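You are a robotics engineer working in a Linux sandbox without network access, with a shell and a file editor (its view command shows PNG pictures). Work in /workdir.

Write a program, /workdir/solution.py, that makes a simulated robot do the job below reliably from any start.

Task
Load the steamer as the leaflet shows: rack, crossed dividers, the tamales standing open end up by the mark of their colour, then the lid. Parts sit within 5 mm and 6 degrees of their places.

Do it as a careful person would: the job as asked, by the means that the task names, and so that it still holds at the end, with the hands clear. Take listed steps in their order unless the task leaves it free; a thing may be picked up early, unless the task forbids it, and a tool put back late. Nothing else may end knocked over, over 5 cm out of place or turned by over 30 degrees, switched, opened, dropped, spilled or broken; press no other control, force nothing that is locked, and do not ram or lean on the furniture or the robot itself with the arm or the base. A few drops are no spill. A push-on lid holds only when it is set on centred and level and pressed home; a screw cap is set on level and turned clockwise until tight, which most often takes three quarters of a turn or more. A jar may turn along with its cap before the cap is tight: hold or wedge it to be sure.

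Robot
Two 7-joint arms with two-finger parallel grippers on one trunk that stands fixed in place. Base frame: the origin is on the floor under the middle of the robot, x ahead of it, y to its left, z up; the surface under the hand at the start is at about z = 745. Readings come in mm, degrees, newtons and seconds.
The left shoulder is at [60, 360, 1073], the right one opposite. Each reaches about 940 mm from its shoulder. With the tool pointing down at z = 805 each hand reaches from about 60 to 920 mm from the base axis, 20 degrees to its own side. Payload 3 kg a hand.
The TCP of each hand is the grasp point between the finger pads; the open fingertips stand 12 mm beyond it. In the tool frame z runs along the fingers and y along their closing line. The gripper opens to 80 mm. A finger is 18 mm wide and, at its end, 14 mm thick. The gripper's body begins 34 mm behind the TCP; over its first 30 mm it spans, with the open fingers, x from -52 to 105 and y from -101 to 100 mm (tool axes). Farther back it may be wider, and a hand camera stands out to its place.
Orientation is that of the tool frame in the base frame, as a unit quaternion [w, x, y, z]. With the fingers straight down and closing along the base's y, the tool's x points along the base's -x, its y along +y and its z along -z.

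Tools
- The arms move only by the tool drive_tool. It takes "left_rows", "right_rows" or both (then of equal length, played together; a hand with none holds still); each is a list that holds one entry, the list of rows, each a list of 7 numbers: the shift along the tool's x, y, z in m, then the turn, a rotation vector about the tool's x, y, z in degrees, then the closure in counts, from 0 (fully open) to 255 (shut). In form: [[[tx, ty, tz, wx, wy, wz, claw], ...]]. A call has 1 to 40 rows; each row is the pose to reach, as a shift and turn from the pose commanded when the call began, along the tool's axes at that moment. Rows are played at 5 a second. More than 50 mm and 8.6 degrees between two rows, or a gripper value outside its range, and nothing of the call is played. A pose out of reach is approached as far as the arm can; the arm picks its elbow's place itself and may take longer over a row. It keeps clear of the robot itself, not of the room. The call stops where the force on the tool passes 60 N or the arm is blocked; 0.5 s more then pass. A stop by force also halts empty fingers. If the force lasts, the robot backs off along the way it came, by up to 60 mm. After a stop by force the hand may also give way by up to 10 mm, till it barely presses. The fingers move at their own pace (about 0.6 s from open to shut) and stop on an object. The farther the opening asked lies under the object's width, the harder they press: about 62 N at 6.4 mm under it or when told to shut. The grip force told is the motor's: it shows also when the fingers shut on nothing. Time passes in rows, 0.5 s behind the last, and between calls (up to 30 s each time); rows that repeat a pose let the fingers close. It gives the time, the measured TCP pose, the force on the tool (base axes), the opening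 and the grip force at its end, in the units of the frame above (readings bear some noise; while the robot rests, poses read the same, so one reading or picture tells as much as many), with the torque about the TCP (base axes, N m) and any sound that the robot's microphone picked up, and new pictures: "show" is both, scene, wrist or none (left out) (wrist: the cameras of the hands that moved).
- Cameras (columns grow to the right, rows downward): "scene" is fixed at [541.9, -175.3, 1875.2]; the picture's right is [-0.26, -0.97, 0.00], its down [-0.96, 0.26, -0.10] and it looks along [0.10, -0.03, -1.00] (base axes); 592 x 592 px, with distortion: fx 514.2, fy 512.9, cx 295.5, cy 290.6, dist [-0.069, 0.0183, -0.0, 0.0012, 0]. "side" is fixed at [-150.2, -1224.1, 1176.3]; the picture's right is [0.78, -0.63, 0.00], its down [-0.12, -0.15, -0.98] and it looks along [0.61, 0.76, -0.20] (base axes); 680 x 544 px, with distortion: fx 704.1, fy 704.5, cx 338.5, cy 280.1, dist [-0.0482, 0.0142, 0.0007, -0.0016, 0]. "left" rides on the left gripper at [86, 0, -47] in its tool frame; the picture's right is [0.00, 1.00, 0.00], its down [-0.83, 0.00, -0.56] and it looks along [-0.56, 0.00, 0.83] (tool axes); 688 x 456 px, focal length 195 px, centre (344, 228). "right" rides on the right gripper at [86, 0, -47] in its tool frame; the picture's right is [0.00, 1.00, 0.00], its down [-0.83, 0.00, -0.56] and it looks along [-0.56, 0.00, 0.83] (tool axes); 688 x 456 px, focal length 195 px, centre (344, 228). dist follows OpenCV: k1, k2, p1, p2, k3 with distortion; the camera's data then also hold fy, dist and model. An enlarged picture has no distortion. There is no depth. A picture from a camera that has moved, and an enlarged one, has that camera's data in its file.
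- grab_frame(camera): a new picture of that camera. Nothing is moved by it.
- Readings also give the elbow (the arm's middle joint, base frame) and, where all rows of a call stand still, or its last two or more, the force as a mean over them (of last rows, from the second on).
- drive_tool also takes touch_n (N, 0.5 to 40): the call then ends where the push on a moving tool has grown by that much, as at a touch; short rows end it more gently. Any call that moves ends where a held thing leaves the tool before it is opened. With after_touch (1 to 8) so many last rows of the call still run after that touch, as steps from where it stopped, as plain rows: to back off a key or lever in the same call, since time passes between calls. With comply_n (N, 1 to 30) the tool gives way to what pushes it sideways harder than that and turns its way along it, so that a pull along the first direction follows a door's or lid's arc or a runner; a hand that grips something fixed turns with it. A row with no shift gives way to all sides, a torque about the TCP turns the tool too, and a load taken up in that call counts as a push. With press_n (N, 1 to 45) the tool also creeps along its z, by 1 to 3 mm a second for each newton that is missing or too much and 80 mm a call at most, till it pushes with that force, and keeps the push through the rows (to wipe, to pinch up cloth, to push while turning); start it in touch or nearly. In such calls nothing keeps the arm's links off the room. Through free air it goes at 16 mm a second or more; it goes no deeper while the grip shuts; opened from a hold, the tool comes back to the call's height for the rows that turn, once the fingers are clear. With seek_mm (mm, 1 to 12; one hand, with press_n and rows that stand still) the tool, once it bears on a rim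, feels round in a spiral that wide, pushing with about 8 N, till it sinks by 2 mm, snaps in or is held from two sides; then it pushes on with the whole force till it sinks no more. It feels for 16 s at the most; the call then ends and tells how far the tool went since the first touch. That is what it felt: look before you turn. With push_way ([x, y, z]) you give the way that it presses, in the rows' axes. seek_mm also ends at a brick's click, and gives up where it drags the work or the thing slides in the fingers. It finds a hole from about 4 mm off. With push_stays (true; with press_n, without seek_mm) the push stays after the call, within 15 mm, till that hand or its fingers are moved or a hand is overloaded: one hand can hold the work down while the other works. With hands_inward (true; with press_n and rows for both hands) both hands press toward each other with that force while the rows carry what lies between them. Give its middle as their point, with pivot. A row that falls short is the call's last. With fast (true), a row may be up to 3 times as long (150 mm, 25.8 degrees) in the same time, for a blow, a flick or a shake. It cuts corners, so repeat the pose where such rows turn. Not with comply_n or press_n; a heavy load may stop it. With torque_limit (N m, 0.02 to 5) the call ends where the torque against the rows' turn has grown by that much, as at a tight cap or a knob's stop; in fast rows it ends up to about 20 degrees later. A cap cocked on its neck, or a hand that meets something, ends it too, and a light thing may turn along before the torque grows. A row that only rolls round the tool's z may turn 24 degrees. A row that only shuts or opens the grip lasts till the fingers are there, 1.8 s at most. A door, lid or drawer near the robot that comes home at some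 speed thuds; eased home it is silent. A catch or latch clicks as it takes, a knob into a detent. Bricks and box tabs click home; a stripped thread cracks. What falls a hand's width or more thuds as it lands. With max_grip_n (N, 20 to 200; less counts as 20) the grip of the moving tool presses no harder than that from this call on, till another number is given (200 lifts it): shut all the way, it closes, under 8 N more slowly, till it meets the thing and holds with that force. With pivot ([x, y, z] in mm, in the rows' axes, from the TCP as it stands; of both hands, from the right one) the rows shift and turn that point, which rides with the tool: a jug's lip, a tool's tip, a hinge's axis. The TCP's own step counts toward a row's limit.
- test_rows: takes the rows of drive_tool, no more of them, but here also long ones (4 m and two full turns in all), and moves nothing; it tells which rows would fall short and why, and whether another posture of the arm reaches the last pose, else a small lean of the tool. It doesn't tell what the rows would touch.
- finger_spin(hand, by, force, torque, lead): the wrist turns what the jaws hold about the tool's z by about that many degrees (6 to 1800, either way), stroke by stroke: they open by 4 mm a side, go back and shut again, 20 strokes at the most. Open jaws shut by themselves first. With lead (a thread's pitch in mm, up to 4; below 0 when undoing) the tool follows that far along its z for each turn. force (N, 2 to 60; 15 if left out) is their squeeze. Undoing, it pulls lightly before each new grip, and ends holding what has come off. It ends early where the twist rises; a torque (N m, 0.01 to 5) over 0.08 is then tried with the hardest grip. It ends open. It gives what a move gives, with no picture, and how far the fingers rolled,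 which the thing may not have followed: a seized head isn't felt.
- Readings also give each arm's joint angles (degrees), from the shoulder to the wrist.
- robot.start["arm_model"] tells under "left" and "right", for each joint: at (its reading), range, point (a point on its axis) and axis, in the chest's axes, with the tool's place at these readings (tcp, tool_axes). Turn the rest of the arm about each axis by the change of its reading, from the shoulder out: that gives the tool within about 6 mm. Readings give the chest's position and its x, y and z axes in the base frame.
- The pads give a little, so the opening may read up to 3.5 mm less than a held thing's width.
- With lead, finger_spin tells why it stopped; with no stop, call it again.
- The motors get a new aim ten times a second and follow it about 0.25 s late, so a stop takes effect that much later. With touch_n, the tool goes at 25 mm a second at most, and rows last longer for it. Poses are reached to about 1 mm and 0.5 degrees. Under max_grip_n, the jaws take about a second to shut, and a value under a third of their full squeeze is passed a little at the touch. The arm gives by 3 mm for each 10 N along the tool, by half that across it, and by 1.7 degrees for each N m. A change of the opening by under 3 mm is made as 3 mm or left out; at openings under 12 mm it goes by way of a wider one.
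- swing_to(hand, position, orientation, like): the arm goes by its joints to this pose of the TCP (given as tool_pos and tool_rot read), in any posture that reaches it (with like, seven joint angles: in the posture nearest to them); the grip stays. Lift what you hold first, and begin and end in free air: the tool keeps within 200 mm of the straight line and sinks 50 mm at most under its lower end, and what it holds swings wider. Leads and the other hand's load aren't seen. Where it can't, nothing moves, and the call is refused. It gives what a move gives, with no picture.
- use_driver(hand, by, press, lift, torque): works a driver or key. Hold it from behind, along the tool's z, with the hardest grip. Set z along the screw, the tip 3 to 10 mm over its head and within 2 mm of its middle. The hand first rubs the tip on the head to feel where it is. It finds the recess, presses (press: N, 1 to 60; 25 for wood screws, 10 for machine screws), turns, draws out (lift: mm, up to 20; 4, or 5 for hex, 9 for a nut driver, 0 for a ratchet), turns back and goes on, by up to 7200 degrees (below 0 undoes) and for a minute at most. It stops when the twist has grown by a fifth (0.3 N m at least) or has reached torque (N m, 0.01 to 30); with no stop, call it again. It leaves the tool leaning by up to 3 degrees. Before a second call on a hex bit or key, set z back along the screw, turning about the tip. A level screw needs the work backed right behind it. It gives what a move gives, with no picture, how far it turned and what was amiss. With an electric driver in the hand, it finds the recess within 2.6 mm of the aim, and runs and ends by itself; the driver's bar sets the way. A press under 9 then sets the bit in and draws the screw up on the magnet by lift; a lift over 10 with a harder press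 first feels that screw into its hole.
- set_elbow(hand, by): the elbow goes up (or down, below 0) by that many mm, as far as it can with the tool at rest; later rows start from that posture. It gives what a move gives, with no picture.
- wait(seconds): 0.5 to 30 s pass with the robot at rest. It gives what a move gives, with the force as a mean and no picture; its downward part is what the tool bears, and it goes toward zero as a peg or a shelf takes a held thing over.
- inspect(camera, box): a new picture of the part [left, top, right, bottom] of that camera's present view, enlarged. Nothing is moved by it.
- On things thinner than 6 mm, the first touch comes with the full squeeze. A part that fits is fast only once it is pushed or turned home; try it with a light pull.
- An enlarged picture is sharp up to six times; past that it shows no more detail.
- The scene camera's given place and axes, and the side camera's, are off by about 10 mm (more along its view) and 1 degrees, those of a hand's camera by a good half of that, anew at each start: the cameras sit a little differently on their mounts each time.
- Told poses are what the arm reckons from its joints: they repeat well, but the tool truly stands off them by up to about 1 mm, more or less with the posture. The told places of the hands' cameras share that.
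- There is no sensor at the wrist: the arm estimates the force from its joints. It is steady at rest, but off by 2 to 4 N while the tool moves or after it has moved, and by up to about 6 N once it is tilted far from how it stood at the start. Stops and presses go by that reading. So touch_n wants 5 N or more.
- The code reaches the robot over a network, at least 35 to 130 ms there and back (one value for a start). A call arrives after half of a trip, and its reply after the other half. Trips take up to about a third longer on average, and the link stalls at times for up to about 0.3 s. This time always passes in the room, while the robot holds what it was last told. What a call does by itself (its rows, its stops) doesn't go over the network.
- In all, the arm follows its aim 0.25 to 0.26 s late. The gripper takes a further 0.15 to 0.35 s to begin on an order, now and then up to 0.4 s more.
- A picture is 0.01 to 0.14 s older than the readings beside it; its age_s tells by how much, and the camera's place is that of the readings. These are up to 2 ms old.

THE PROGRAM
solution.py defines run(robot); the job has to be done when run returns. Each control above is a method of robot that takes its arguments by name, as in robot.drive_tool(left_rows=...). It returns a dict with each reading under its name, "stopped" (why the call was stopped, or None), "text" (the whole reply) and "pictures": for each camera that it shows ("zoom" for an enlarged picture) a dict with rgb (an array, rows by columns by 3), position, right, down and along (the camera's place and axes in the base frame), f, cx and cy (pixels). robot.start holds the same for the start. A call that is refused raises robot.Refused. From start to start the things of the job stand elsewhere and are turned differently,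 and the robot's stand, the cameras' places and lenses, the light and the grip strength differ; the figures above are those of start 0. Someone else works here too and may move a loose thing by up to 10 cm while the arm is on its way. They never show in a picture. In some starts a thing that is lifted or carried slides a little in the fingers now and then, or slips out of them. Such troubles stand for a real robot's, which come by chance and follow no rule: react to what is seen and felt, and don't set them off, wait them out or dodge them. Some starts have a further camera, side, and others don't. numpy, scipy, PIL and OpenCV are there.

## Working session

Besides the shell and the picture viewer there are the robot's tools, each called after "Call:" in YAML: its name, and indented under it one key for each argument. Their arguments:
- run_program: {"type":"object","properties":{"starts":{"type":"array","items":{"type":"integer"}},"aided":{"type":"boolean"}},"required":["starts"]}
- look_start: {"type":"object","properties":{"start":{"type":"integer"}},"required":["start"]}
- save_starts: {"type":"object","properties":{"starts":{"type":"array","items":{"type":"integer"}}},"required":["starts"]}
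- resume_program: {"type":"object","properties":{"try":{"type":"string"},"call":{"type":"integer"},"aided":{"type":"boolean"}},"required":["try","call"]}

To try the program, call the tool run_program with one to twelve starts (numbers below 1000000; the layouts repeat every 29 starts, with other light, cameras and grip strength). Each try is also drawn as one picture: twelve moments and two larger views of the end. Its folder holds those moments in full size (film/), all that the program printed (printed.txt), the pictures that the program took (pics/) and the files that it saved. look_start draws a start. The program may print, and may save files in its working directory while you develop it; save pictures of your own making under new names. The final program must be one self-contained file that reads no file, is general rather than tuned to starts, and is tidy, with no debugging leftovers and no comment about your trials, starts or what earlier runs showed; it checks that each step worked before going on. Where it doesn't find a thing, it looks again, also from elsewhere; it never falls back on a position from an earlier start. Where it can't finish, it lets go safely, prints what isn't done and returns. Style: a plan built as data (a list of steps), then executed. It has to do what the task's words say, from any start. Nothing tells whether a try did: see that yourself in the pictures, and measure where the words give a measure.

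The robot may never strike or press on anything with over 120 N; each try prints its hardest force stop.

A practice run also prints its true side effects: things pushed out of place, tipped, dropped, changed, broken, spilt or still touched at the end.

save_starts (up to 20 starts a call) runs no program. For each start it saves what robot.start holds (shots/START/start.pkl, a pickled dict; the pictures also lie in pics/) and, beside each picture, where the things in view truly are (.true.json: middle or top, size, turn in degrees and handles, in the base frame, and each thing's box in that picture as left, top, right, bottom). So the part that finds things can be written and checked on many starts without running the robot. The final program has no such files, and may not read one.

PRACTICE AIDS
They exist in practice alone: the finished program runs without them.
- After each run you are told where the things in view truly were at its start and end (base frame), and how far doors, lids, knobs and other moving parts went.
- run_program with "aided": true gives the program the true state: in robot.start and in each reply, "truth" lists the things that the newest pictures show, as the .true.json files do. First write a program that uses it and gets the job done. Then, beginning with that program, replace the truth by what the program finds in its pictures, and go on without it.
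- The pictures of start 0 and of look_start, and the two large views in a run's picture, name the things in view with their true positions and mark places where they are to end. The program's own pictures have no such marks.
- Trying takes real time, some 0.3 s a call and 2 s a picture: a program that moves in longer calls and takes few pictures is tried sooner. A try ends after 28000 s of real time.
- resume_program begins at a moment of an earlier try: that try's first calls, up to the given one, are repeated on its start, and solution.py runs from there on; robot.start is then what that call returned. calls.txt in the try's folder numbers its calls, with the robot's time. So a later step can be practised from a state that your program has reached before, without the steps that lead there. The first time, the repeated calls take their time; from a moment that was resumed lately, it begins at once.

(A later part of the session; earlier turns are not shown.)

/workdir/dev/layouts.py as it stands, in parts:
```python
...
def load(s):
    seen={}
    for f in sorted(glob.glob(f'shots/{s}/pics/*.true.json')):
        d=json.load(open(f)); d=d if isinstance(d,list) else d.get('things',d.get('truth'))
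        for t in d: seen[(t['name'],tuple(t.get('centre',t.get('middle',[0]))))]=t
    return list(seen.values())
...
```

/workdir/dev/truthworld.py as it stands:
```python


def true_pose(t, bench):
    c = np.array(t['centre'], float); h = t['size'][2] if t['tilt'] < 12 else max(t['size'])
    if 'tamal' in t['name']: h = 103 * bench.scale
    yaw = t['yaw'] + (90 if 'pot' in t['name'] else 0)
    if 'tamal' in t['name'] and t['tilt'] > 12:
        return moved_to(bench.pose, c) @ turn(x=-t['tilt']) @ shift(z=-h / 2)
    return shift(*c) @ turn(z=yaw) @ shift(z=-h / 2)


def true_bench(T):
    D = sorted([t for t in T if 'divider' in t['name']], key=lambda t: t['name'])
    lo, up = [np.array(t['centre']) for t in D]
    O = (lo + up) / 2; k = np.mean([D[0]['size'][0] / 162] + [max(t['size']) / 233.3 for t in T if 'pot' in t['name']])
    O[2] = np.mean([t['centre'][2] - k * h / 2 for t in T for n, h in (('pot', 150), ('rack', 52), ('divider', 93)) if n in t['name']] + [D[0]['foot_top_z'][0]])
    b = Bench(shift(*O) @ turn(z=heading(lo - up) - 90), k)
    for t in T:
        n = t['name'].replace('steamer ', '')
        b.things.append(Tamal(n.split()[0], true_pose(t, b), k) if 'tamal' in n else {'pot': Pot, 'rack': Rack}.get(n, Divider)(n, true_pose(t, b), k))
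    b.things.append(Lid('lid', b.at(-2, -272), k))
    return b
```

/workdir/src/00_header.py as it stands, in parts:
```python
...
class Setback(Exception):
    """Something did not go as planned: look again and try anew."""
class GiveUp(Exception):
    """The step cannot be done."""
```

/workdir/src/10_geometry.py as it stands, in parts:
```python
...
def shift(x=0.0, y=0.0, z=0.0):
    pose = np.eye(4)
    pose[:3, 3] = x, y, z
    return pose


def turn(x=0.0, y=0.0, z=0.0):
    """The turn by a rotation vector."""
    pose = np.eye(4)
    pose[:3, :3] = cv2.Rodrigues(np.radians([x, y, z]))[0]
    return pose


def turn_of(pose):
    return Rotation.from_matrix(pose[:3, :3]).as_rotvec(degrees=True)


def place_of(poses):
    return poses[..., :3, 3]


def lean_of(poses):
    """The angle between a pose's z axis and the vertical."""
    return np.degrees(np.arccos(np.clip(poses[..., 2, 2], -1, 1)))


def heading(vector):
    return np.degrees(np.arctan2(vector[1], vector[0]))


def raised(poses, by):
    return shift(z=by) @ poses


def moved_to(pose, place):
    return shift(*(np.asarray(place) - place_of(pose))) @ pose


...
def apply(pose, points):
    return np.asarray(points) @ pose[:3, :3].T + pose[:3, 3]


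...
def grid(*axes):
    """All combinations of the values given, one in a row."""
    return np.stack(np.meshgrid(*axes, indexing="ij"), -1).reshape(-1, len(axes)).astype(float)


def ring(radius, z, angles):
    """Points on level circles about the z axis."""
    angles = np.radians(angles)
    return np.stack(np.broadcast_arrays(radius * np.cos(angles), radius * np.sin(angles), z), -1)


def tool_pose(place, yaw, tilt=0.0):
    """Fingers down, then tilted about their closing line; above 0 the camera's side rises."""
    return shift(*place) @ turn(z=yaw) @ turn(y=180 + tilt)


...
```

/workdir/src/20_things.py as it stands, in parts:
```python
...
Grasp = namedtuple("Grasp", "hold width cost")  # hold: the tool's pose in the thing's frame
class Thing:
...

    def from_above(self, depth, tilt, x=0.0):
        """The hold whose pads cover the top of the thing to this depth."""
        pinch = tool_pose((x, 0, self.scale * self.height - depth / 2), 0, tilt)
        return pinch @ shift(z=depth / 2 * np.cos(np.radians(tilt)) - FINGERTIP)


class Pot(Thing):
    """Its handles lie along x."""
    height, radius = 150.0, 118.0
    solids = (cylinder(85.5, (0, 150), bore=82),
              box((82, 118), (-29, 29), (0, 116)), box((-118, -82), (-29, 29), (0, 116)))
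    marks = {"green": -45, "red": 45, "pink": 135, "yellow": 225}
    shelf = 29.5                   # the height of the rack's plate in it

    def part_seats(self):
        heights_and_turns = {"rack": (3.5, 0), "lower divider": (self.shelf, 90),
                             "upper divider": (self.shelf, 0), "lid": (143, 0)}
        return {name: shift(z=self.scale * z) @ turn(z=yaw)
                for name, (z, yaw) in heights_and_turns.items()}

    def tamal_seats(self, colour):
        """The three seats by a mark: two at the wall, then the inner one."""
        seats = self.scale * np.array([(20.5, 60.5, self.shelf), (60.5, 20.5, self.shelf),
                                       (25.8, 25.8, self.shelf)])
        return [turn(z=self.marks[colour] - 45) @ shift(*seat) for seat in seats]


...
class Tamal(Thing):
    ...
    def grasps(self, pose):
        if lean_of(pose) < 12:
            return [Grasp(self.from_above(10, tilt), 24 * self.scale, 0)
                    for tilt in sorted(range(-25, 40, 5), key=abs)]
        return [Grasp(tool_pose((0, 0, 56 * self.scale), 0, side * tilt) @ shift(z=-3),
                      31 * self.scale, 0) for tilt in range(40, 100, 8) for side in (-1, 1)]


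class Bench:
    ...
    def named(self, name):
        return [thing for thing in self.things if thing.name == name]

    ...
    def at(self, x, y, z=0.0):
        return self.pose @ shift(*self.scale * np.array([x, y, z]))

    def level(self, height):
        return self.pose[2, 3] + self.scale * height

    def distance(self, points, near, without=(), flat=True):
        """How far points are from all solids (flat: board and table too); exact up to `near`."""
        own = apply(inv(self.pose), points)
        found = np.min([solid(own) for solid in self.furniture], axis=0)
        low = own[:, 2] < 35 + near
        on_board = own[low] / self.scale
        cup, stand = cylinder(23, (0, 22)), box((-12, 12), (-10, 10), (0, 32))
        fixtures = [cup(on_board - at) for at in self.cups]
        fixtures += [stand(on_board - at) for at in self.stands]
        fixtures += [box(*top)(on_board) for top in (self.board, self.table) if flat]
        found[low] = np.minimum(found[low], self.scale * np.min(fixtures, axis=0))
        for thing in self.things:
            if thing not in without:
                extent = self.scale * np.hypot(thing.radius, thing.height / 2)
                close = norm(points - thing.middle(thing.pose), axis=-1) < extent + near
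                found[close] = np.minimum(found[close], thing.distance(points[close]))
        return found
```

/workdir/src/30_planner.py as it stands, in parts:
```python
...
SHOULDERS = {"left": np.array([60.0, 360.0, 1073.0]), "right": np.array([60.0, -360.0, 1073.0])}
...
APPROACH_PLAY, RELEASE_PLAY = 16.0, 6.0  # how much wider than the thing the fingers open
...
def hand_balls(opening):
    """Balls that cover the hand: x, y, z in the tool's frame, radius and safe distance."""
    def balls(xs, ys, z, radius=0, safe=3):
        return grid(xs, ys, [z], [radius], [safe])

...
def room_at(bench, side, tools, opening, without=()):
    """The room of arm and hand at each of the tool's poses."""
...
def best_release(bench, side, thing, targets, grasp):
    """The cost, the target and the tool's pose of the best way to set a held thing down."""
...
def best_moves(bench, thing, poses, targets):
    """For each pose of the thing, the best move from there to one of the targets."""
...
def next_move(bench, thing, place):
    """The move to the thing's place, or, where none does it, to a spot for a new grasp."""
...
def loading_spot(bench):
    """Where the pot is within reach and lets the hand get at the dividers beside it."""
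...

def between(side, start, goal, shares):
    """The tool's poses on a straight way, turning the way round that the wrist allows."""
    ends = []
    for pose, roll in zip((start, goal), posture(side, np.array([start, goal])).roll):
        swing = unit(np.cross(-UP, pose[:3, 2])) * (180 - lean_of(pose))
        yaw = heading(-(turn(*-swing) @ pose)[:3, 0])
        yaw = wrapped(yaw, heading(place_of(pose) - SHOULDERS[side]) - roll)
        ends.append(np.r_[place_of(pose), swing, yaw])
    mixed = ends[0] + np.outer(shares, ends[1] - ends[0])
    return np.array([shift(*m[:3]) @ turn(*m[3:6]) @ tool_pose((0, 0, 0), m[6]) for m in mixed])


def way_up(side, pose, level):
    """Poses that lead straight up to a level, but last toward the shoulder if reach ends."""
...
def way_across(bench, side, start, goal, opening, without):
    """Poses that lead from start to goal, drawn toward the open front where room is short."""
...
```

View /workdir/v/a.png

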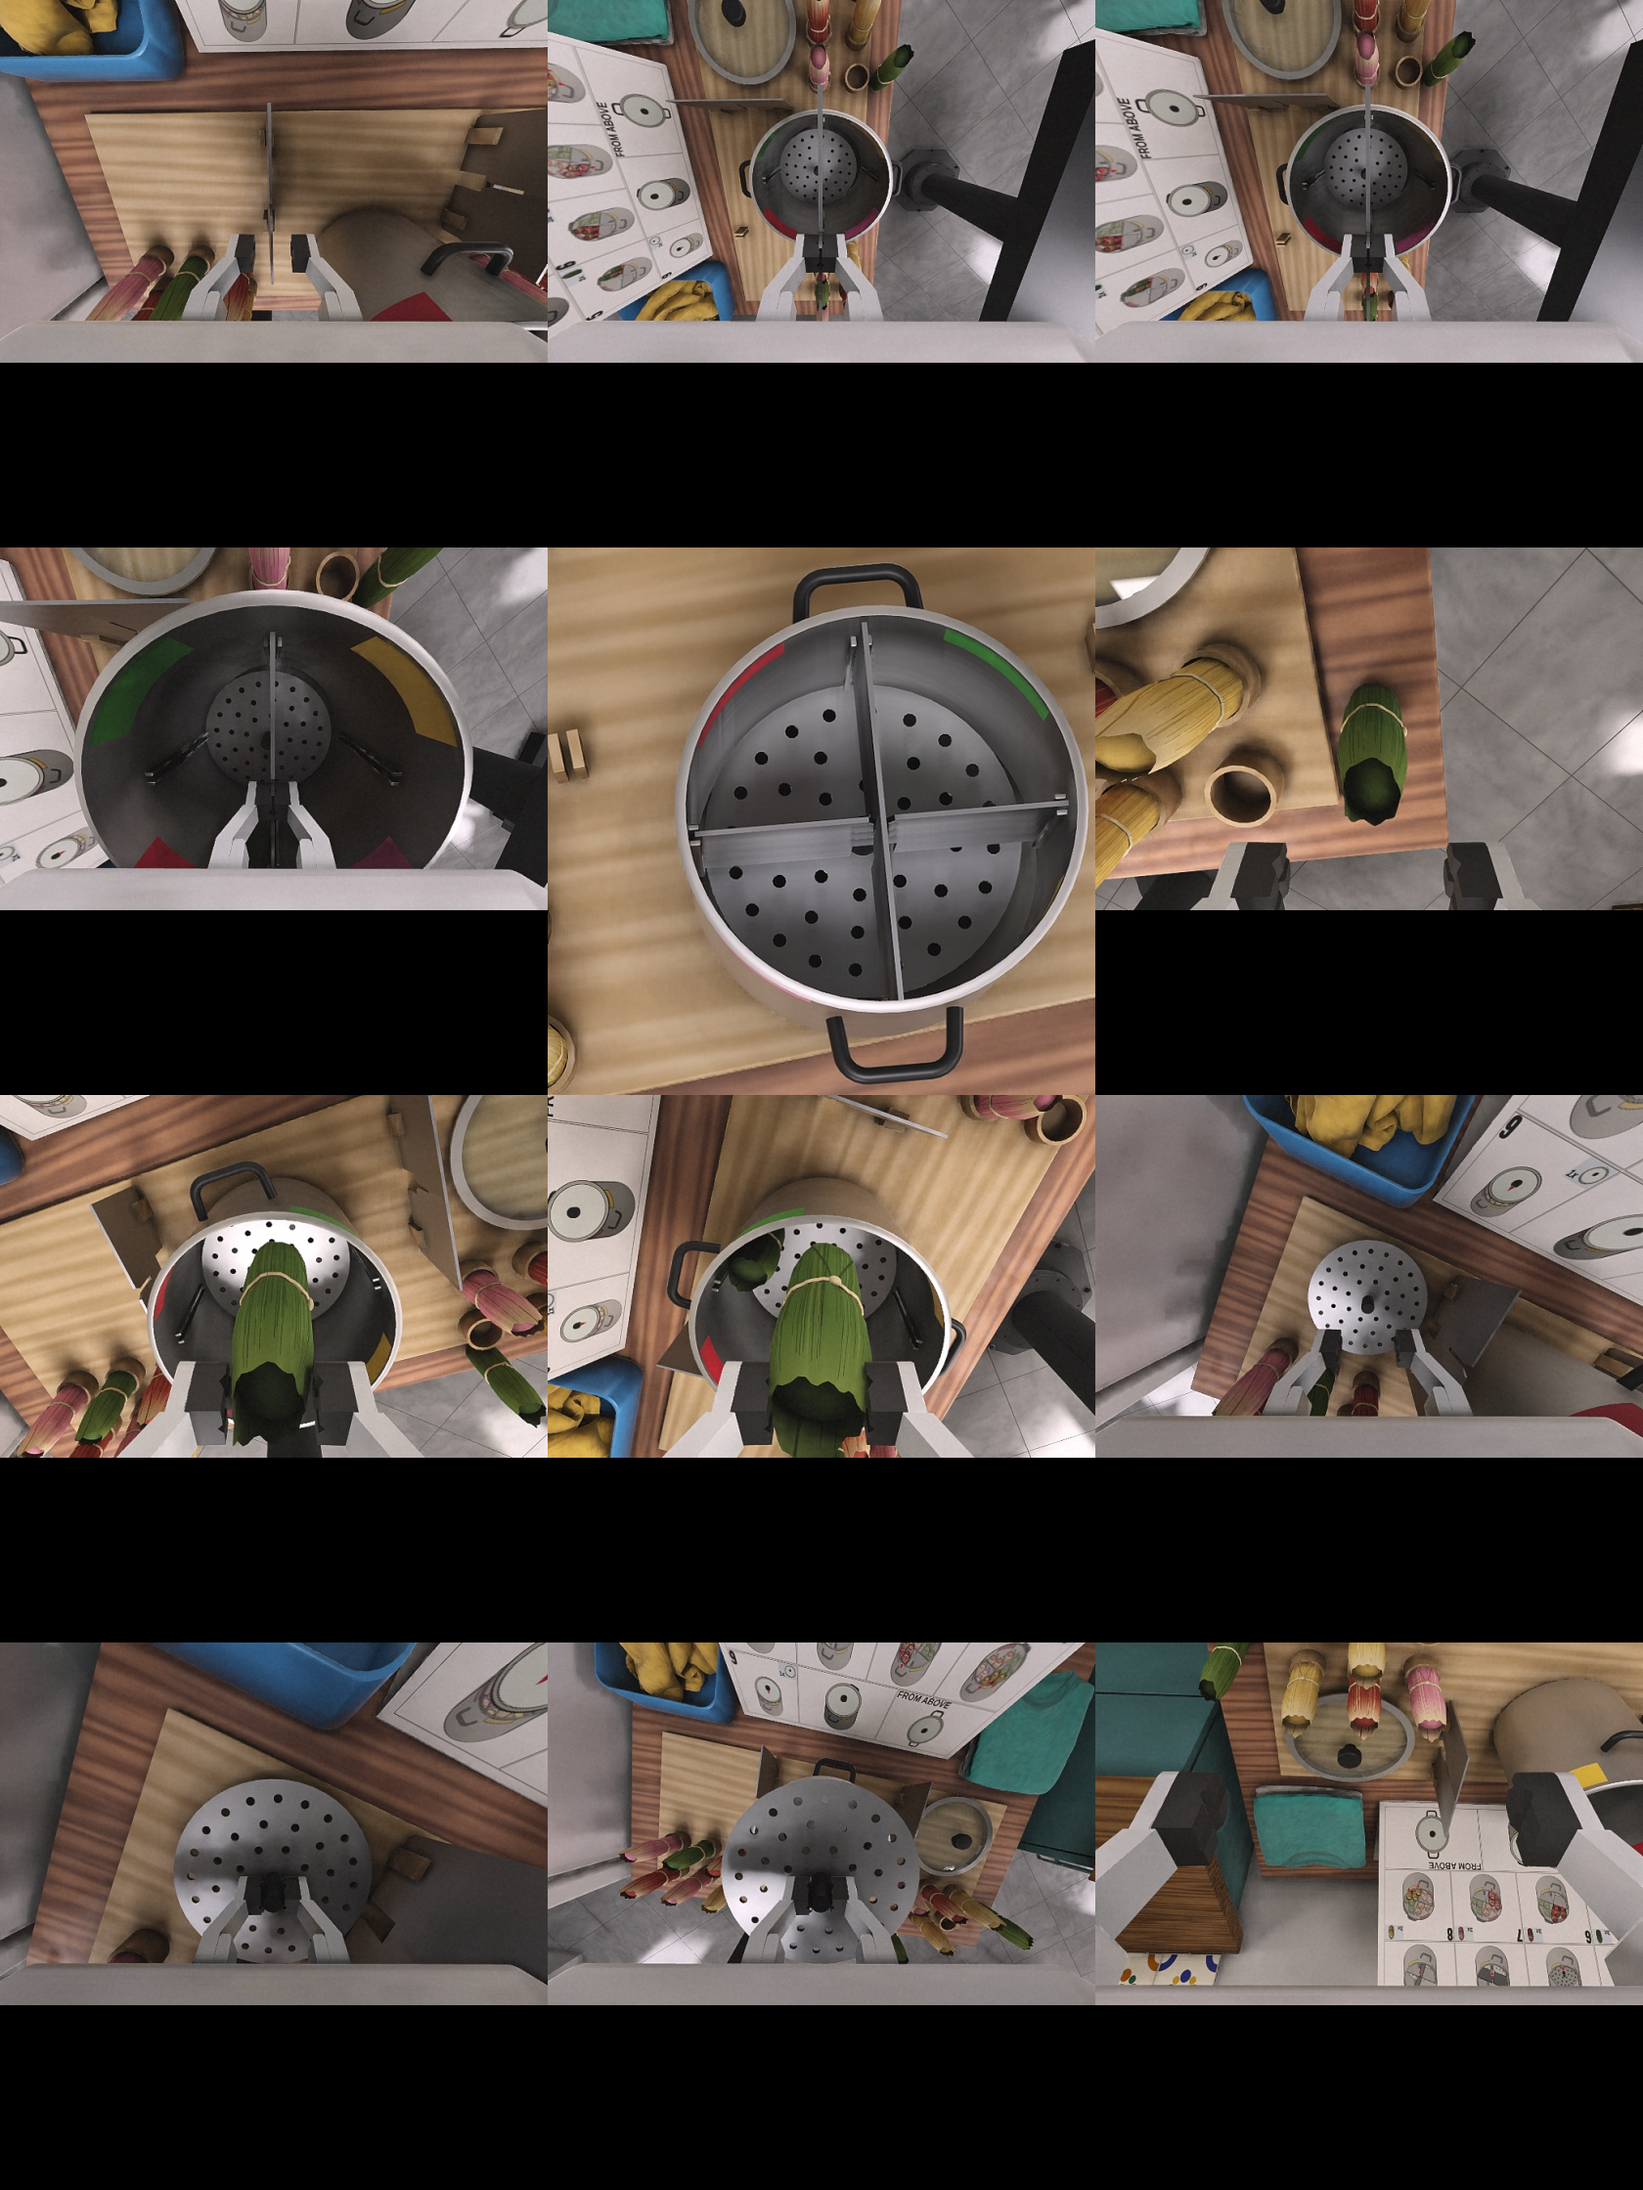

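```bash
cd /workdir; df -h . | tail -1; du -sh runs; ls -la runs/011_start0/pics | head -8; head -5 runs/011_start0/calls.txt | cut -c1-200; python3 - <<'E'
import pickle,numpy as np
for s in range(0,29,2):
    p=pickle.load(open(f'/workdir/shots/{s}/start.pkl','rb'));c=p['pictures']['scene']
    print(s,np.round(c['position']),np.round(c['along'],2),round(c['f']),c['rgb'].shape,p['left_tool_pos'],p['right_tool_pos'],p['left_tool_rot'][1],p['pictures']['left']['rgb'].shape)
print({k:v for k,v in c.items() if k!='rgb'})
E
```

```text
/dev/vda        252G  2.0G   80G   3% /
436M	runs
total 7096
drwxr-xr-x 2 agent agent   4096 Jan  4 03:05 .
drwxr-xr-x 4 agent agent   4096 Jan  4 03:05 ..
-rw-r--r-- 1 agent agent    194 Jan  1  1970 000_left.json
-rw-r--r-- 1 agent agent 443511 Jan  1  1970 000_left.png
-rw-r--r-- 1 agent agent    191 Jan  1  1970 000_right.json
-rw-r--r-- 1 agent agent 504540 Jan  1  1970 000_right.png
-rw-r--r-- 1 agent agent    273 Jan  1  1970 000_scene.json
1 1.8 s drive_tool
2 3.6 s drive_tool
3 3.7 s grab_frame
4 3.8 s inspect
5 5.5 s drive_tool
0 [ 542. -175. 1875.] [ 0.1  -0.03 -1.  ] 514 (592, 592, 3) [472.0, 114.0, 1155.0] [543.2, -389.8, 1109.3] 0.0 (456, 688, 3)
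2 [ 758.  -54. 1852.] [-0.1  -0.05 -0.99] 542 (592, 592, 3) [546.9, 223.7, 1055.1] [618.1, -276.1, 1135.3] 0.0 (456, 688, 3)
4 [ 465. -215. 1815.] [ 0.18  0.16 -0.97] 513 (592, 592, 3) [642.1, 254.7, 1086.8] [495.3, -231.8, 1147.7] 0.0 (456, 688, 3)
6 [ 548.  151. 1815.] [ 0.2  -0.2  -0.96] 648 (592, 592, 3) [409.2, 260.6, 1114.5] [560.3, -232.8, 1132.4] -0.001 (456, 688, 3)
8 [ 548. -271. 1830.] [ 0.08  0.2  -0.98] 490 (592, 592, 3) [510.1, 235.0, 1067.3] [550.7, -280.4, 1148.0] 0.0 (456, 688, 3)
10 [ 523.  -90. 1872.] [ 0.19  0.02 -0.98] 527 (592, 592, 3) [522.1, 208.5, 1118.5] [513.4, -131.2, 1155.9] 0.0 (456, 688, 3)
12 [ 536.  198. 1825.] [ 0.17 -0.09 -0.98] 525 (592, 592, 3) [492.0, 343.9, 1157.3] [593.5, -135.7, 1138.2] 0.0 (456, 688, 3)
14 [ 558. -400. 1857.] [ 0.09  0.21 -0.97] 509 (592, 592, 3) [540.5, 221.1, 1089.7] [619.0, -265.1, 1142.4] -0.001 (456, 688, 3)
16 [ 532. -320. 1855.] [ 0.1   0.19 -0.98] 504 (592, 592, 3) [541.0, 155.0, 1089.3] [582.2, -292.8, 1122.9] -0.001 (456, 688, 3)
18 [ 804. -211. 1869.] [-0.07  0.16 -0.98] 482 (592, 592, 3) [432.5, 219.8, 1104.7] [646.3, -183.9, 1147.8] 0.0 (456, 688, 3)
20 [ 786. -170. 1812.] [-0.14  0.2  -0.97] 477 (592, 592, 3) [422.3, 238.9, 1136.4] [611.7, -277.9, 1039.7] 0.0 (456, 688, 3)
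22 [ 423. -533. 1826.] [ 0.18  0.27 -0.95] 525 (592, 592, 3) [467.5, 127.3, 1114.2] [549.6, -389.0, 1089.0] -0.001 (456, 688, 3)
24 [ 870. -313. 1845.] [-0.16  0.26 -0.95] 524 (592, 592, 3) [544.8, 235.1, 1096.8] [590.4, -225.5, 1149.5] 0.0 (456, 688, 3)
26 [ 516.   93. 1826.] [ 0.24 -0.13 -0.96] 622 (592, 592, 3) [420.8, 241.2, 1095.9] [541.1, -162.3, 1066.5] 0.0 (456, 688, 3)
28 [ 258. -308. 2147.] [ 0.29  0.17 -0.94] 689 (592, 592, 3) [626.3, 221.8, 1132.7] [532.2, -227.3, 1055.1] 0.0 (456, 688, 3)
{'position': array([ 258.2, -308.5, 2146.8]), 'right': array([ 0.5162, -0.8565,  0.    ]), 'down': array([-0.8061, -0.4858, -0.338 ]), 'along': array([ 0.2895,  0.1745, -0.9411]), 'f': 689.3, 'cx': 295.5, 'cy': 290.6, 'fy': 687.6, 'dist': array([-0.069 ,  0.0183, -0.    ,  0.0012,  0.    ]), 'model': 'radial', 'age_s': 0.102}
```

```bash
cd /workdir; python3 - <<'E'
p='/workdir/src/20_things.py';s=open(p).read()
s=s.replace("""        return [Grasp(tool_pose((0, 0, 56 * self.scale), 0, side * tilt) @ shift(z=-3),
                      31 * self.scale, 0) for tilt in range(40, 100, 8) for side in (-1, 1)]
""","""        return [Grasp(tool_pose((0, 0, z * self.scale), 0, side * tilt) @ shift(z=-3),
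                      31 * self.scale, 0) for z, tilt, side in grid((46, 58), range(40, 130, 8), (-1, 1))]
""")
open(p,'w').write(s)
p='/workdir/src/30_planner.py';s=open(p).read()
s=s.replace('''def between(side''','''def best_slide(bench, goal):
    """The arm, and its pose on the pot's rim, that draws or pushes the pot straight to a goal."""
    pot = bench.pot
    way = place_of(goal) - place_of(pot.pose)
    rim = shift(83.75 * pot.scale) @ turn(z=90)
    tools = np.array([shift(*place_of(pot.pose)) @ turn(z=heading(way) + behind) @ rim
                      @ turn(z=flip) @ pot.from_above(18, tilt)
                      for behind, tilt, flip in grid((0, 180), (0, 15), (0, 180))])
    options = []
    for side in SHOULDERS:
        room = np.min([room_at(bench, side, by @ tools, 24, [pot])
                       for by in (shift(), shift(*way), shift(z=60))], axis=0)
        options += [(min(free, 3) - index / 8, side, tool)
                    for index, (free, tool) in enumerate(zip(room, tools)) if free >= 1]
    if not options:
        raise GiveUp("no hand gets at the pot's rim")
    return max(options, key=lambda option: option[0])[1:]


def between(side''')
open(p,'w').write(s)
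E
cat > src/40_arm.py <<'E'


# ---------------------------------------------------------------------------
# The arms
# ---------------------------------------------------------------------------

class Arm:
    def __init__(self, robot, side):
        self.robot, self.side = robot, side
        self.read(robot.start)
        self.opening = self.width  # as asked, and as measured
        self.parked = False
        self.held = self.hold = None  # the thing in the hand, and the tool's pose in its frame

    def read(self, reply):
        w, x, y, z = reply[self.side + "_tool_rot"]
        self.pose = shift(*reply[self.side + "_tool_pos"])
        self.pose[:3, :3] = Rotation.from_quat([x, y, z, w]).as_matrix()
        self.width = reply[self.side + "_gripper_width"]
        self.force = np.array(reply[self.side + "_wrist_force"])

    def drive(self, poses, **options):
        """Play the poses as rows; tell whether they ran to their end."""
        claw = float(np.clip(255 * (1 - self.opening / 80), 0, 255))
        rows = [[*(place_of(step) / 1000).tolist(), *turn_of(step).tolist(), claw]
                for step in inv(self.pose) @ np.array(poses)]
        reply = self.robot.drive_tool(**{self.side + "_rows": [rows]}, **options)
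        self.read(reply)
        self.parked = False
        if self.held:
            self.held.pose = self.pose @ inv(self.hold)
        return not reply["stopped"]

    def try_go(self, goal, pace=45.0, **options):
        """Go straight to a pose, easing in and out, by `pace` mm a row at the most."""
        way = between(self.side, self.pose, goal, np.linspace(0, 1, 21))
        angle = 20 * max(norm(turn_of(step)) for step in inv(way[:-1]) @ way[1:])
        length = gap(self.pose, goal)
        count = int(max(1.5 * length / pace, 1.5 * angle / 8.2, np.sqrt(length / 3))) + 1
        if count > 40:
            return self.try_go(way[10], pace, **options) and self.try_go(goal, pace, **options)
        shares = np.arange(1, count + 1) / count
        return self.drive(between(self.side, self.pose, goal, shares ** 2 * (3 - 2 * shares)), **options)

    def go(self, *goals, **options):
        for goal in goals:
            if not self.try_go(goal, **options):
                raise Setback("the %s hand met something" % self.side)
            if gap(self.pose, goal) > 8:
                raise Setback("the %s hand fell short" % self.side)

    def settle(self, goal, **options):
        """Go to a pose as closely as the arm can."""
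        for _ in range(4):
            if gap(self.pose, goal) > 0.3 or norm(turn_of(inv(self.pose) @ goal)) > 0.2:
                self.go(goal, **options)

    def open_to(self, width):
        if abs(width - self.opening) >= 3:
            self.opening = width
            self.drive([self.pose])

    def grip(self, squeeze):
        self.opening = 0
        self.drive([self.pose] * 2, max_grip_n=squeeze)

    def release(self):
        self.held = None
        self.open_to(self.width + RELEASE_PLAY)

    def travel_level(self, bench, pose):
        """The height of the tool at which it and its load pass over everything on the bench."""
        under = 20.0
        if self.held:
            size = self.held.scale * np.array([self.held.radius, self.held.height])
            rims = ring(size[0], [[0], [size[1]]], range(0, 360, 30))
            under = max(under, pose[2, 3] - apply(pose @ inv(self.hold), rims)[..., 2].min())
        camera = apply(pose, [93, 0, -65.5])[2] - 20
        return bench.level(Pot.height + 22) + max(under, pose[2, 3] - camera)

    def rise(self, bench):
        self.go(*way_up(self.side, self.pose, self.travel_level(bench, self.pose)), pace=30)

    def travel(self, bench, goal):
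        """Go up, across and straight down to a pose."""
        self.rise(bench)
        *down, over = way_up(self.side, goal, self.travel_level(bench, goal))
        self.go(*way_across(bench, self.side, self.pose, over, self.width, [self.held]))
        self.go(*down, goal, pace=25)
E
cat > src/50_view.py <<'E'


# ---------------------------------------------------------------------------
# Pictures
# ---------------------------------------------------------------------------

class View:
    """A picture with the pose of its camera: as told, and as corrected."""

    def __init__(self, camera, picture, correction):
        self.camera, self.rgb = camera, np.asarray(picture["rgb"])
        self.told = shift(*picture["position"])
        axes = np.transpose([picture["right"], picture["down"], picture["along"]])
        self.told[:3, :3] = Rotation.from_matrix(axes).as_matrix()
        self.pose = self.told @ correction
        self.focal = np.array([picture["f"], picture.get("fy", picture["f"])])
        self.centre = np.array([picture["cx"], picture["cy"]])
        self.distortion = picture.get("dist")
        self.size = np.array(self.rgb.shape[1::-1])

    def project(self, points, pose=None):
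        own = apply(inv(self.pose if pose is None else pose), points)
        flat = own[..., :2] / np.maximum(own[..., 2:], 5)
        if self.distortion is not None:
            k1, k2, p1, p2, k3 = self.distortion
            r2 = dot(flat, flat)[..., None]
            flat = (flat * (1 + r2 * (k1 + r2 * (k2 + r2 * k3)) + 2 * flat @ [[p2], [p1]])
                    + r2 * [p2, p1])
        return flat * self.focal + self.centre


class Camera:
    def __init__(self, robot, name, arm=None):
        self.robot, self.name, self.arm = robot, name, arm
        self.correction = np.eye(4)
        self.first = self.whole()
        self.mount = inv(self.carrier()) @ self.first.told

    def carrier(self):
        return self.arm.pose if self.arm else np.eye(4)

    def whole(self):
        picture = self.robot.grab_frame(camera=self.name)["pictures"][self.name]
        return View(self.name, picture, self.correction)

    def look_at(self, points):
        """A picture, enlarged as far as it still holds the points."""
        size = self.first.size
        pixels = self.first.project(points, self.carrier() @ self.mount @ self.correction)
        pixels = np.clip(pixels.reshape(-1, 2), 0, size)
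        half = max(np.max(np.ptp(pixels, axis=0) / size), 1 / 6) * size / 2
        if half[0] > 0.45 * size[0]:
            return self.whole()
        middle = np.clip((pixels.min(axis=0) + pixels.max(axis=0)) / 2, half, size - half)
        corners = np.r_[middle - half, middle + half].astype(int).tolist()
        picture = self.robot.inspect(camera=self.name, box=corners)["pictures"]["zoom"]
        return View(self.name, picture, self.correction)

    def look(self, *things, margin=15):
        return self.look_at(np.concatenate([thing.hull(margin) for thing in things]))
E
python3 - <<'E'
p='/workdir/src/20_things.py';s=open(p).read()
s=s.replace('''    def from_above(''','''    def hull(self, margin=0.0):
        """Points round the thing's foot and top."""
        heights = [[-margin], [self.scale * self.height + margin]]
        rims = ring(self.scale * self.radius + margin, heights, range(0, 360, 30))
        return apply(self.pose, rims).reshape(-1, 3)

    def from_above(''',1).replace("height, radius = 150.0, 118.0","height, radius = 150.0, 85.5").replace("extent = self.scale * np.hypot(thing.radius, thing.height / 2)","extent = self.scale * (thing.radius + thing.height / 2)")
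open(p,'w').write(s)
p='/workdir/src/40_arm.py';s=open(p).read()
a=s.index("        under = 20.0");b=s.index("    def rise")
s=s[:a]+'''        balls = hand_balls(self.width)
        lowest = np.min(apply(pose, balls[:, :3])[:, 2] - balls[:, 3])
        if self.held:
            lowest = min(lowest, apply(pose @ inv(self.pose), self.held.hull())[:, 2].min())
        return bench.level(Pot.height + 22) + pose[2, 3] - lowest

'''+s[b:]
open(p,'w').write(s)
E
cat > src/80_job.py <<'E'


# ---------------------------------------------------------------------------
# The job
# ---------------------------------------------------------------------------

ATTEMPTS = 8  # at each step

Step = namedtuple("Step", "words action details")


class Job:
    def __init__(self, robot):
        self.arms = {side: Arm(robot, side) for side in SHOULDERS}
        self.eyes = Eyes(robot, self.arms)
        self.bench = None

    def park(self, arm):
        """Hold the hand in front of its shoulder, its camera facing the pot."""
        if not arm.parked:
            place = SHOULDERS[arm.side] * [1, 1.05, 1] + [290, 0, 15]
            yaw = heading(place_of(self.bench.pot.pose) - place)
            arm.travel(self.bench, tool_pose(place, 0.8 * yaw, -15))
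            arm.parked = True

    def use(self, side):
        for other in self.arms.values():
            if other.side != side:
                self.park(other)
        return self.arms[side]

    def survey(self):
        self.bench = self.eyes.survey(self)

    def slide_pot(self):
        bench, pot = self.bench, self.bench.pot
        goal = loading_spot(bench)
        if gap(pot.pose, goal) < 6:
            return
        side, pick = best_slide(bench, goal)
        arm = self.use(side)
        self.approach(arm, pot, pick, 3.5)
        arm.grip(pot.squeeze)
        if not 1.5 < arm.width < 7:
            raise Setback("the fingers missed the pot's rim")
        way = (place_of(goal) - place_of(pot.pose)) * [1, 1, 0]
        arm.go(shift(*way) @ arm.pose, pace=8, touch_n=28)
        pot.pose = shift(*way) @ pot.pose
        arm.release()
        arm.go(raised(arm.pose, 75), pace=20)
        self.eyes.measure(pot, [self.eyes.look(arm, pot)])
        if gap(pot.pose, goal) > 10:
            raise Setback("the pot did not follow")

    def approach(self, arm, thing, pick, width):
        """Bring the open fingers round a thing, by what the hand's camera shows of it."""
        hold = inv(thing.pose) @ pick
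        arm.rise(self.bench)
        arm.open_to(width + APPROACH_PLAY)
        arm.travel(self.bench, raised(pick, 60))
        views = []
        for height in (22, 0, 0):
            views.append(self.eyes.look(arm, thing))
            self.eyes.measure(thing, views)
            if gap(thing.pose @ hold, pick) > 8:
                raise Setback("the %s is not where it was" % thing.name)
            arm.settle(raised(thing.pose @ hold, height), pace=12, touch_n=8)

    def take(self, thing, move):
        arm = self.use(move.side)
        self.approach(arm, thing, move.pick, move.grasp.width)
        hold = inv(thing.pose) @ arm.pose
        arm.grip(thing.squeeze)
        if abs(arm.width - move.grasp.width) > min(4, 0.6 * move.grasp.width):
            raise Setback("the fingers missed the %s" % thing.name)
        arm.held, arm.hold, thing.seat = thing, hold, None
        arm.go(raised(arm.pose, 35), pace=10)
        self.eyes.measure_held(arm)
        return arm

    def release_pose(self, arm, target, falls):
        """The pose in which the held thing is let go, over its target."""
        grasp = Grasp(arm.hold, arm.width, 0)
        cost, _, tool = best_release(self.bench, arm.side, arm.held, [(target, 0.0, falls)], grasp)
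        if cost == np.inf:
            raise Setback("the %s cannot be set down as it is held" % arm.held.name)
        return tool @ inv(arm.hold)

    def set_aside(self, arm, target):
        thing = arm.held
        release = self.release_pose(arm, target, (1.0, 3.0))
        arm.travel(self.bench, raised(release, 40) @ arm.hold)
        self.eyes.measure_held(arm)
        arm.settle(raised(release, 35) @ arm.hold)
        arm.try_go(release @ arm.hold, pace=5, touch_n=6)
        arm.release()
        arm.go(raised(arm.pose, 50), pace=15)
        self.eyes.measure(thing, [self.eyes.look(arm, thing)])

    def set_in(self, arm, seat):
        bench, pot, thing = self.bench, self.bench.pot, arm.held
        release = inv(pot.pose) @ self.release_pose(arm, pot.pose @ seat, thing.falls)
        entry = raised(release, pot.scale * (pot.height + 8) - release[2, 3])
        arm.travel(bench, raised(pot.pose @ entry @ arm.hold, 14))
        self.eyes.measure_held(arm, pot)
        arm.settle(pot.pose @ entry @ arm.hold)
        self.eyes.measure_held(arm, pot)
        arm.settle(pot.pose @ entry @ arm.hold)
        arm.try_go(pot.pose @ release @ arm.hold, pace=7, touch_n=6)
        self.eyes.measure_held(arm, pot)
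        if thing.pose[2, 3] > (pot.pose @ release)[2, 3] + 4:
            print("stuck", thing.pose[2, 3] - (pot.pose @ release)[2, 3])
        arm.release()
        thing.pose = moved_to(thing.pose, place_of(pot.pose @ seat))
        arm.go(raised(arm.pose, 60), pace=15)
        self.eyes.measure(thing, [self.eyes.look(arm, pot)])
        thing.seat = seat

    def load(self, name, seat):
        """Bring a thing of that name to its seat in the pot, taking it anew where needed."""
        bench = self.bench
        for _ in range(4):
            place = bench.pot.pose @ seat
            loose = [thing for thing in bench.named(name) if thing.seat is None]
            thing = min(loose, key=lambda one: best_moves(
                bench, one, [one.pose], [(place, 0.0, one.falls)])[0].cost)
            move = next_move(bench, thing, place)
            if move.cost == np.inf:
                raise GiveUp("no grasp brings the %s to its place" % name)
            arm = self.take(thing, move)
            if np.allclose(move.target, place):
                return self.set_in(arm, seat)
            self.set_aside(arm, move.target)

    def recover(self):
        for arm in self.arms.values():
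            if not arm.parked:
                if arm.held and arm.width > 1:
                    raise GiveUp("still held")
                if arm.opening == 0:
                    arm.release()
                self.park(arm)
        self.eyes.look_again(self)

    def do(self, step):
        for attempt in range(ATTEMPTS):
            try:
                if attempt:
                    self.recover()
                return step.action(self, *step.details)
            except Setback as setback:
                print("%s: %s" % (step.words, setback))
        raise GiveUp("it failed %d times" % ATTEMPTS)


def make_plan(pot):
    parts = pot.part_seats()
    plan = [Step("slide the pot within reach", Job.slide_pot, ())]
    for name in ("rack", "lower divider", "upper divider"):
        plan.append(Step("put in the " + name, Job.load, (name, parts[name])))
    for colour in pot.marks:
        for number, seat in enumerate(pot.tamal_seats(colour), 1):
            plan.append(Step("stand %s tamal %d" % (colour, number), Job.load, (colour + " tamal", seat)))
    plan.append(Step("put on the lid", Job.load, ("lid", parts["lid"])))
    return plan


def run(robot):
    job = Job(robot)
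    job.survey()
    for step in make_plan(job.bench.pot):
        try:
            job.do(step)
        except GiveUp as why:
            print("not done:", step.words, why)
            if any(arm.held for arm in job.arms.values()):
                return
    job.recover()
E
cat > dev/log.py <<'E'


# ---- development logging ----
import pickle, sys, time
LOG = open('log.txt', 'w')
np.set_printoptions(precision=1, suppress=True, linewidth=220)
def note(*a):
    print(*a, file=LOG, flush=True)
class Spy:
    def __init__(s, robot):
        s.robot = robot; s.start = robot.start; s.Refused = robot.Refused; s.n = 0; s.job = None; s.t = 0
    def __getattr__(s, name):
        def call(**kw):
            r = getattr(s.robot, name)(**kw); s.n += 1; s.last = r
            f = sys._getframe(1); st = []
            while f: st.append(f.f_code.co_name); f = f.f_back
            st = [x for x in st[:st.index('_run') if '_run' in st else None] if x not in ('drive', 'try_go', 'go', 'do', 'load', 'look_at', 'look', 'whole', 'run', '<module>')][:3]
            if name in ('inspect', 'grab_frame'):
                p = dict(r['pictures']['zoom' if name == 'inspect' else kw['camera']]); rgb = p.pop('rgb'); j = s.job
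                p.update(cam=kw['camera'], truth=r.get('truth'), stack=st, png=cv2.imencode('.png', rgb)[1])
                if j:
                    p['arms'] = {k: (a.pose, a.width, a.held and j.bench.things.index(a.held), a.hold) for k, a in j.arms.items()}
                    p['corr'] = {k: c.correction for k, c in j.eyes.cameras.items()}
                    if j.bench: p['bench'] = (j.bench.pose, j.bench.scale, [(t.name, t.pose, t.seat) for t in j.bench.things]); p['focus'] = getattr(s, 'focus', None)
                pickle.dump(p, open('p%04d.pkl' % s.n, 'wb')); note(s.n, name, kw['camera'], *st)
            else:
                side = kw.get('hand') or ('left' if 'left_rows' in kw else 'right')
                extra = [l[:110] for l in r['text'].split('\n') if l.strip() and not l.startswith(('left_', 'right_', 'chest', 'time_s', 'truth')) and 'joints allow' not in l and 'stops so' not in l]
                note(s.n, r['time_s'], side[0], *st, np.array(r[side + '_tool_pos']), 'F', np.array(r[side + '_wrist_force']), 'w', r[side + '_gripper_width'], 'q', np.round(r[side + '_joint angles']).astype(int), *extra)
                if r['stopped'] or any('ound' in e or 'thud' in e for e in extra): print('  !', s.n, side, *st, np.array(r[side + '_wrist_force']), [e[:50] for e in extra][:2])
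            return r
        return call
_job_init = Job.__init__
def _init(self, robot):
    _job_init(self, robot); robot.job = self
Job.__init__ = _init
_approach = Job.approach
def _app(self, arm, thing, *a):
    SPY.focus = self.bench.things.index(thing); note('== approach', thing.name, arm.side, 'lean', round(180 - lean_of(a[0])))
    return _approach(self, arm, thing, *a)
Job.approach = _app
_run = run
def run(robot):
    global SPY
    SPY = Spy(robot)
    _run(SPY)
E
cat > dev/stub.py <<'E'


class Eyes:
    def __init__(self, robot, arms):
        self.robot = robot; self.arms = arms
        self.cameras = {n: Camera(robot, n, arms.get(n)) for n in ('scene', 'left', 'right')}
    def tag(self, v):
        v.truth = self.robot.last['truth']; return v
    def survey(self, job):
        seen = {(t['name'], tuple(t['centre'])): t for t in self.robot.start['truth']}
        job.bench = self.bench = b = true_bench(list(seen.values()))
        for side, sg in (('right', -1), ('left', 1)):
            arm = job.use(side)
            for x, y, z, yaw in ((-260, 250, 260, 0), (-120, 225, 250, 0), (-210, 110, 250, 0)):
                arm.travel(b, tool_pose(place_of(b.at(x, sg * y, z)), yaw)); self.cameras[side].whole()
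                if x == -260: self.cameras[side].look_at(apply(arm.pose, grid((-14, 14), (-62, 62), (-12, 16))))
        job.recover()
        return b
    def look(self, arm, *things):
        return self.tag(self.cameras[arm.side].look(*things))
    def find(self, thing, T):
        c = [t for t in T if t['name'].endswith(thing.name)]
        return min(c, key=lambda t: norm(t['centre'] - thing.middle(thing.pose)), default=None)
    def measure(self, thing, views):
        if thing.name == 'lid':
            v = views[-1]; top = thing.pose @ shift(z=38 * thing.scale); g = grid(np.arange(-40, 40, .5), np.arange(-40, 40, .5), [0])
            uv = v.project(apply(top, g)).astype(np.float32).reshape(160, 160, 2)
            m = cv2.remap(v.rgb, uv, None, 1, borderMode=cv2.BORDER_REPLICATE).astype(np.float32); m = m[..., 0] * 2 - m[..., 2]
            d = cv2.GaussianBlur(m, (0, 0), 16)[30:-30, 30:-30]; i = np.unravel_index(d.argmin(), d.shape); e = g.reshape(160, 160, 3)[30:-30, 30:-30][i]
            note('lid', e); thing.pose = thing.pose @ shift(*e) if len(views) == 1 else thing.pose; return
        t = self.find(thing, views[-1].truth)
        if t is None: raise Setback('no truth for ' + thing.name)
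        e = t['centre'] - thing.middle(thing.pose); note('   truth', thing.name, e, t['tilt'], t['yaw'])
        if sys._getframe(1).f_code.co_name in ('set_in', 'set_aside'): print(thing.name[:5], e.round().astype(int), t['tilt'], end='; ')
        if norm(e) > 20: raise Setback('%s moved by %s at call %d' % (thing.name, e, SPY.n))
        thing.pose = shift(*e * [1, 1, abs(e[2]) > 2]) @ thing.pose
        if thing.name == 'pot': thing.pose = moved_to(true_pose(t, self.bench), place_of(thing.pose))
    def measure_held(self, arm, pot=None):
        thing = arm.held; v = self.look(arm, *([thing] + [pot] * bool(pot)))
        if pot and 'tamal' not in thing.name: self.cameras['left' if arm.side == 'right' else 'right'].look(thing, pot)
        if pot and self.find(pot, v.truth): self.measure(pot, [v])
        t = self.find(thing, v.truth)
        if t:
            e = t['centre'] - thing.middle(thing.pose); note('   held', thing.name, e, t['tilt'], t['yaw'])
            if norm(e) > 2.5: print('\n  held', SPY.n, thing.name, 'tool', e @ arm.pose[:3, :3], t['tilt'], arm.width)
            if 1.5 < norm(e) < 25: thing.pose = shift(*e) @ thing.pose; arm.hold = inv(thing.pose) @ arm.pose
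        if arm.width < 1: raise Setback('dropped %s %d' % (thing.name, SPY.n))
    def look_again(self, job):
        b = self.bench; v = self.tag(self.cameras['scene'].whole())
        for y in (200, -200): self.cameras['scene'].look_at(apply(b.pose, grid((-280, 110), (y - 250, y + 250), (0, 100))))
        self.cameras['scene'].look(b.pot, margin=30)
        T = list(v.truth)
        for thing in sorted([t for t in b.things if self.find(t, T)], key=lambda t: norm(self.find(t, T)['centre'] - t.middle(t.pose))):
            t = self.find(thing, T)
            if t is None: print('lost', thing.name); continue
            T.remove(t)
            if norm(t['centre'] - thing.middle(thing.pose)) > 4:
                print('  now', t['name'], apply(inv(b.pose), t['centre']).round(), t['tilt']); thing.pose = true_pose(t, b)
                if t['tilt'] > 12: thing.seat = np.eye(4); raise SystemExit
E
cat > build.sh <<'E'
#!/bin/bash
# build.sh stub | dev | final
cd /workdir
case $1 in
stub) cat src/[0-5]*.py dev/truthworld.py dev/stub.py src/80_job.py dev/log.py > solution.py;;
dev) cat src/*.py dev/log.py $2 > solution.py;;
final) cat src/*.py > solution.py;;
esac
python3 -c "import ast;ast.parse(open('solution.py').read())"; wc -l solution.py
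E
chmod +x build.sh; sed -i 's/raise SystemExit/raise RuntimeError("lying")/' dev/stub.py; ./build.sh stub
```

```text
955 solution.py
```

Call:
run_program:
  starts: [0]
  aided: true

```text
start 0: the program crashed; ended at 9 s after 10 calls; force stops 0; side effects: none; picture: runs/012_start0/film.png
truly, at the start (base frame, mm): steamer pot middle [795.0, -249.0, 829.0], turned -93.0 degrees; steamer rack middle [844.0, -35.0, 781.0], turned 1.0 degrees; lower divider middle [838.0, -134.0, 801.0], turned -3.0 degrees; upper divider middle [826.0, -399.0, 801.0], turned -3.0 degrees; green tamal middle [656.0, -655.0, 797.0], turned 2.0 degrees; green tamal middle [585.0, -436.0, 797.0], turned 61.0 degrees; green tamal middle [714.0, -18.0, 806.0], turned -93.0 degrees; red tamal middle [692.0, -507.0, 806.0], turned -93.0 degrees; red tamal middle [711.0, -85.0, 806.0], turned -93.0 degrees; red tamal middle [652.0, 52.0, 806.0], turned -93.0 degrees; pink tamal middle [695.0, -440.0, 806.0], turned -93.0 degrees; pink tamal middle [717.0, 49.0, 806.0], turned -93.0 degrees; pink tamal middle [649.0, -15.0, 806.0], turned -93.0 degrees; yellow tamal middle [689.0, -574.0, 806.0], turned -93.0 degrees; yellow tamal middle [626.0, -504.0, 806.0], turned -93.0 degrees; yellow tamal middle [645.0, -82.0, 806.0], turned -93.0 degrees
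truly, at the end (base frame, mm): steamer pot middle [795.0, -249.0, 829.0], turned -93.0 degrees; steamer rack middle [844.0, -35.0, 781.0], turned 1.0 degrees; lower divider middle [838.0, -134.0, 801.0], turned -3.0 degrees; upper divider middle [826.0, -399.0, 801.0], turned -3.0 degrees; green tamal middle [656.0, -655.0, 797.0], turned 2.0 degrees; green tamal middle [585.0, -436.0, 797.0], turned 61.0 degrees; green tamal middle [714.0, -18.0, 806.0], turned -93.0 degrees; red tamal middle [692.0, -507.0, 806.0], turned -93.0 degrees; red tamal middle [711.0, -85.0, 806.0], turned -93.0 degrees; red tamal middle [652.0, 52.0, 806.0], turned -93.0 degrees; pink tamal middle [695.0, -440.0, 806.0], turned -93.0 degrees; pink tamal middle [717.0, 49.0, 806.0], turned -93.0 degrees; pink tamal middle [649.0, -15.0, 806.0], turned -93.0 degrees; yellow tamal middle [689.0, -574.0, 806.0], turned -93.0 degrees; yellow tamal middle [626.0, -504.0, 806.0], turned -93.0 degrees; yellow tamal middle [645.0, -82.0, 806.0], turned -93.0 degrees
Traceback (most recent call last):
  File "solution.py", line 955, in run
    _run(SPY)
    ~~~~^^^^^
  File "solution.py", line 901, in run
    job.survey()
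    ~~~~~~~~~~^^
  File "solution.py", line 764, in survey
    self.bench = self.eyes.survey(self)
                 ~~~~~~~~~~~~~~~~^^^^^^
  File "solution.py", line 687, in survey
    arm.travel(b, tool_pose(place_of(b.at(x, sg * y, z)), yaw)); self.cameras[side].whole()
                                                                 ~~~~~~~~~~~~~~~~~~~~~~~~^^
  File "solution.py", line 633, in whole
    picture = self.robot.grab_frame(camera=self.name)["pictures"][self.name]
              ~~~~~~~~~~~~~~~~~~~~~^^^^^^^^^^^^^^^^^^
  File "solution.py", line 934, in call
    pickle.dump(p, open('p%04d.pkl' % s.n, 'wb')); note(s.n, name, kw['camera'], *st)
    ~~~~~~~~~~~^^^^^^^^^^^^^^^^^^^^^^^^^^^^^^^^^^
AttributeError: Can't get local object 'Spy.__getattr__.<locals>.call'
```

```bash
cd /workdir; sed -i 's/s.job = None; s.t = 0/s.job = None; s.focus = None/' dev/log.py; ./build.sh stub; python3 -m pyflakes solution.py 2>&1 | head
```

```text
955 solution.py
python3.13: No module named pyflakes
```

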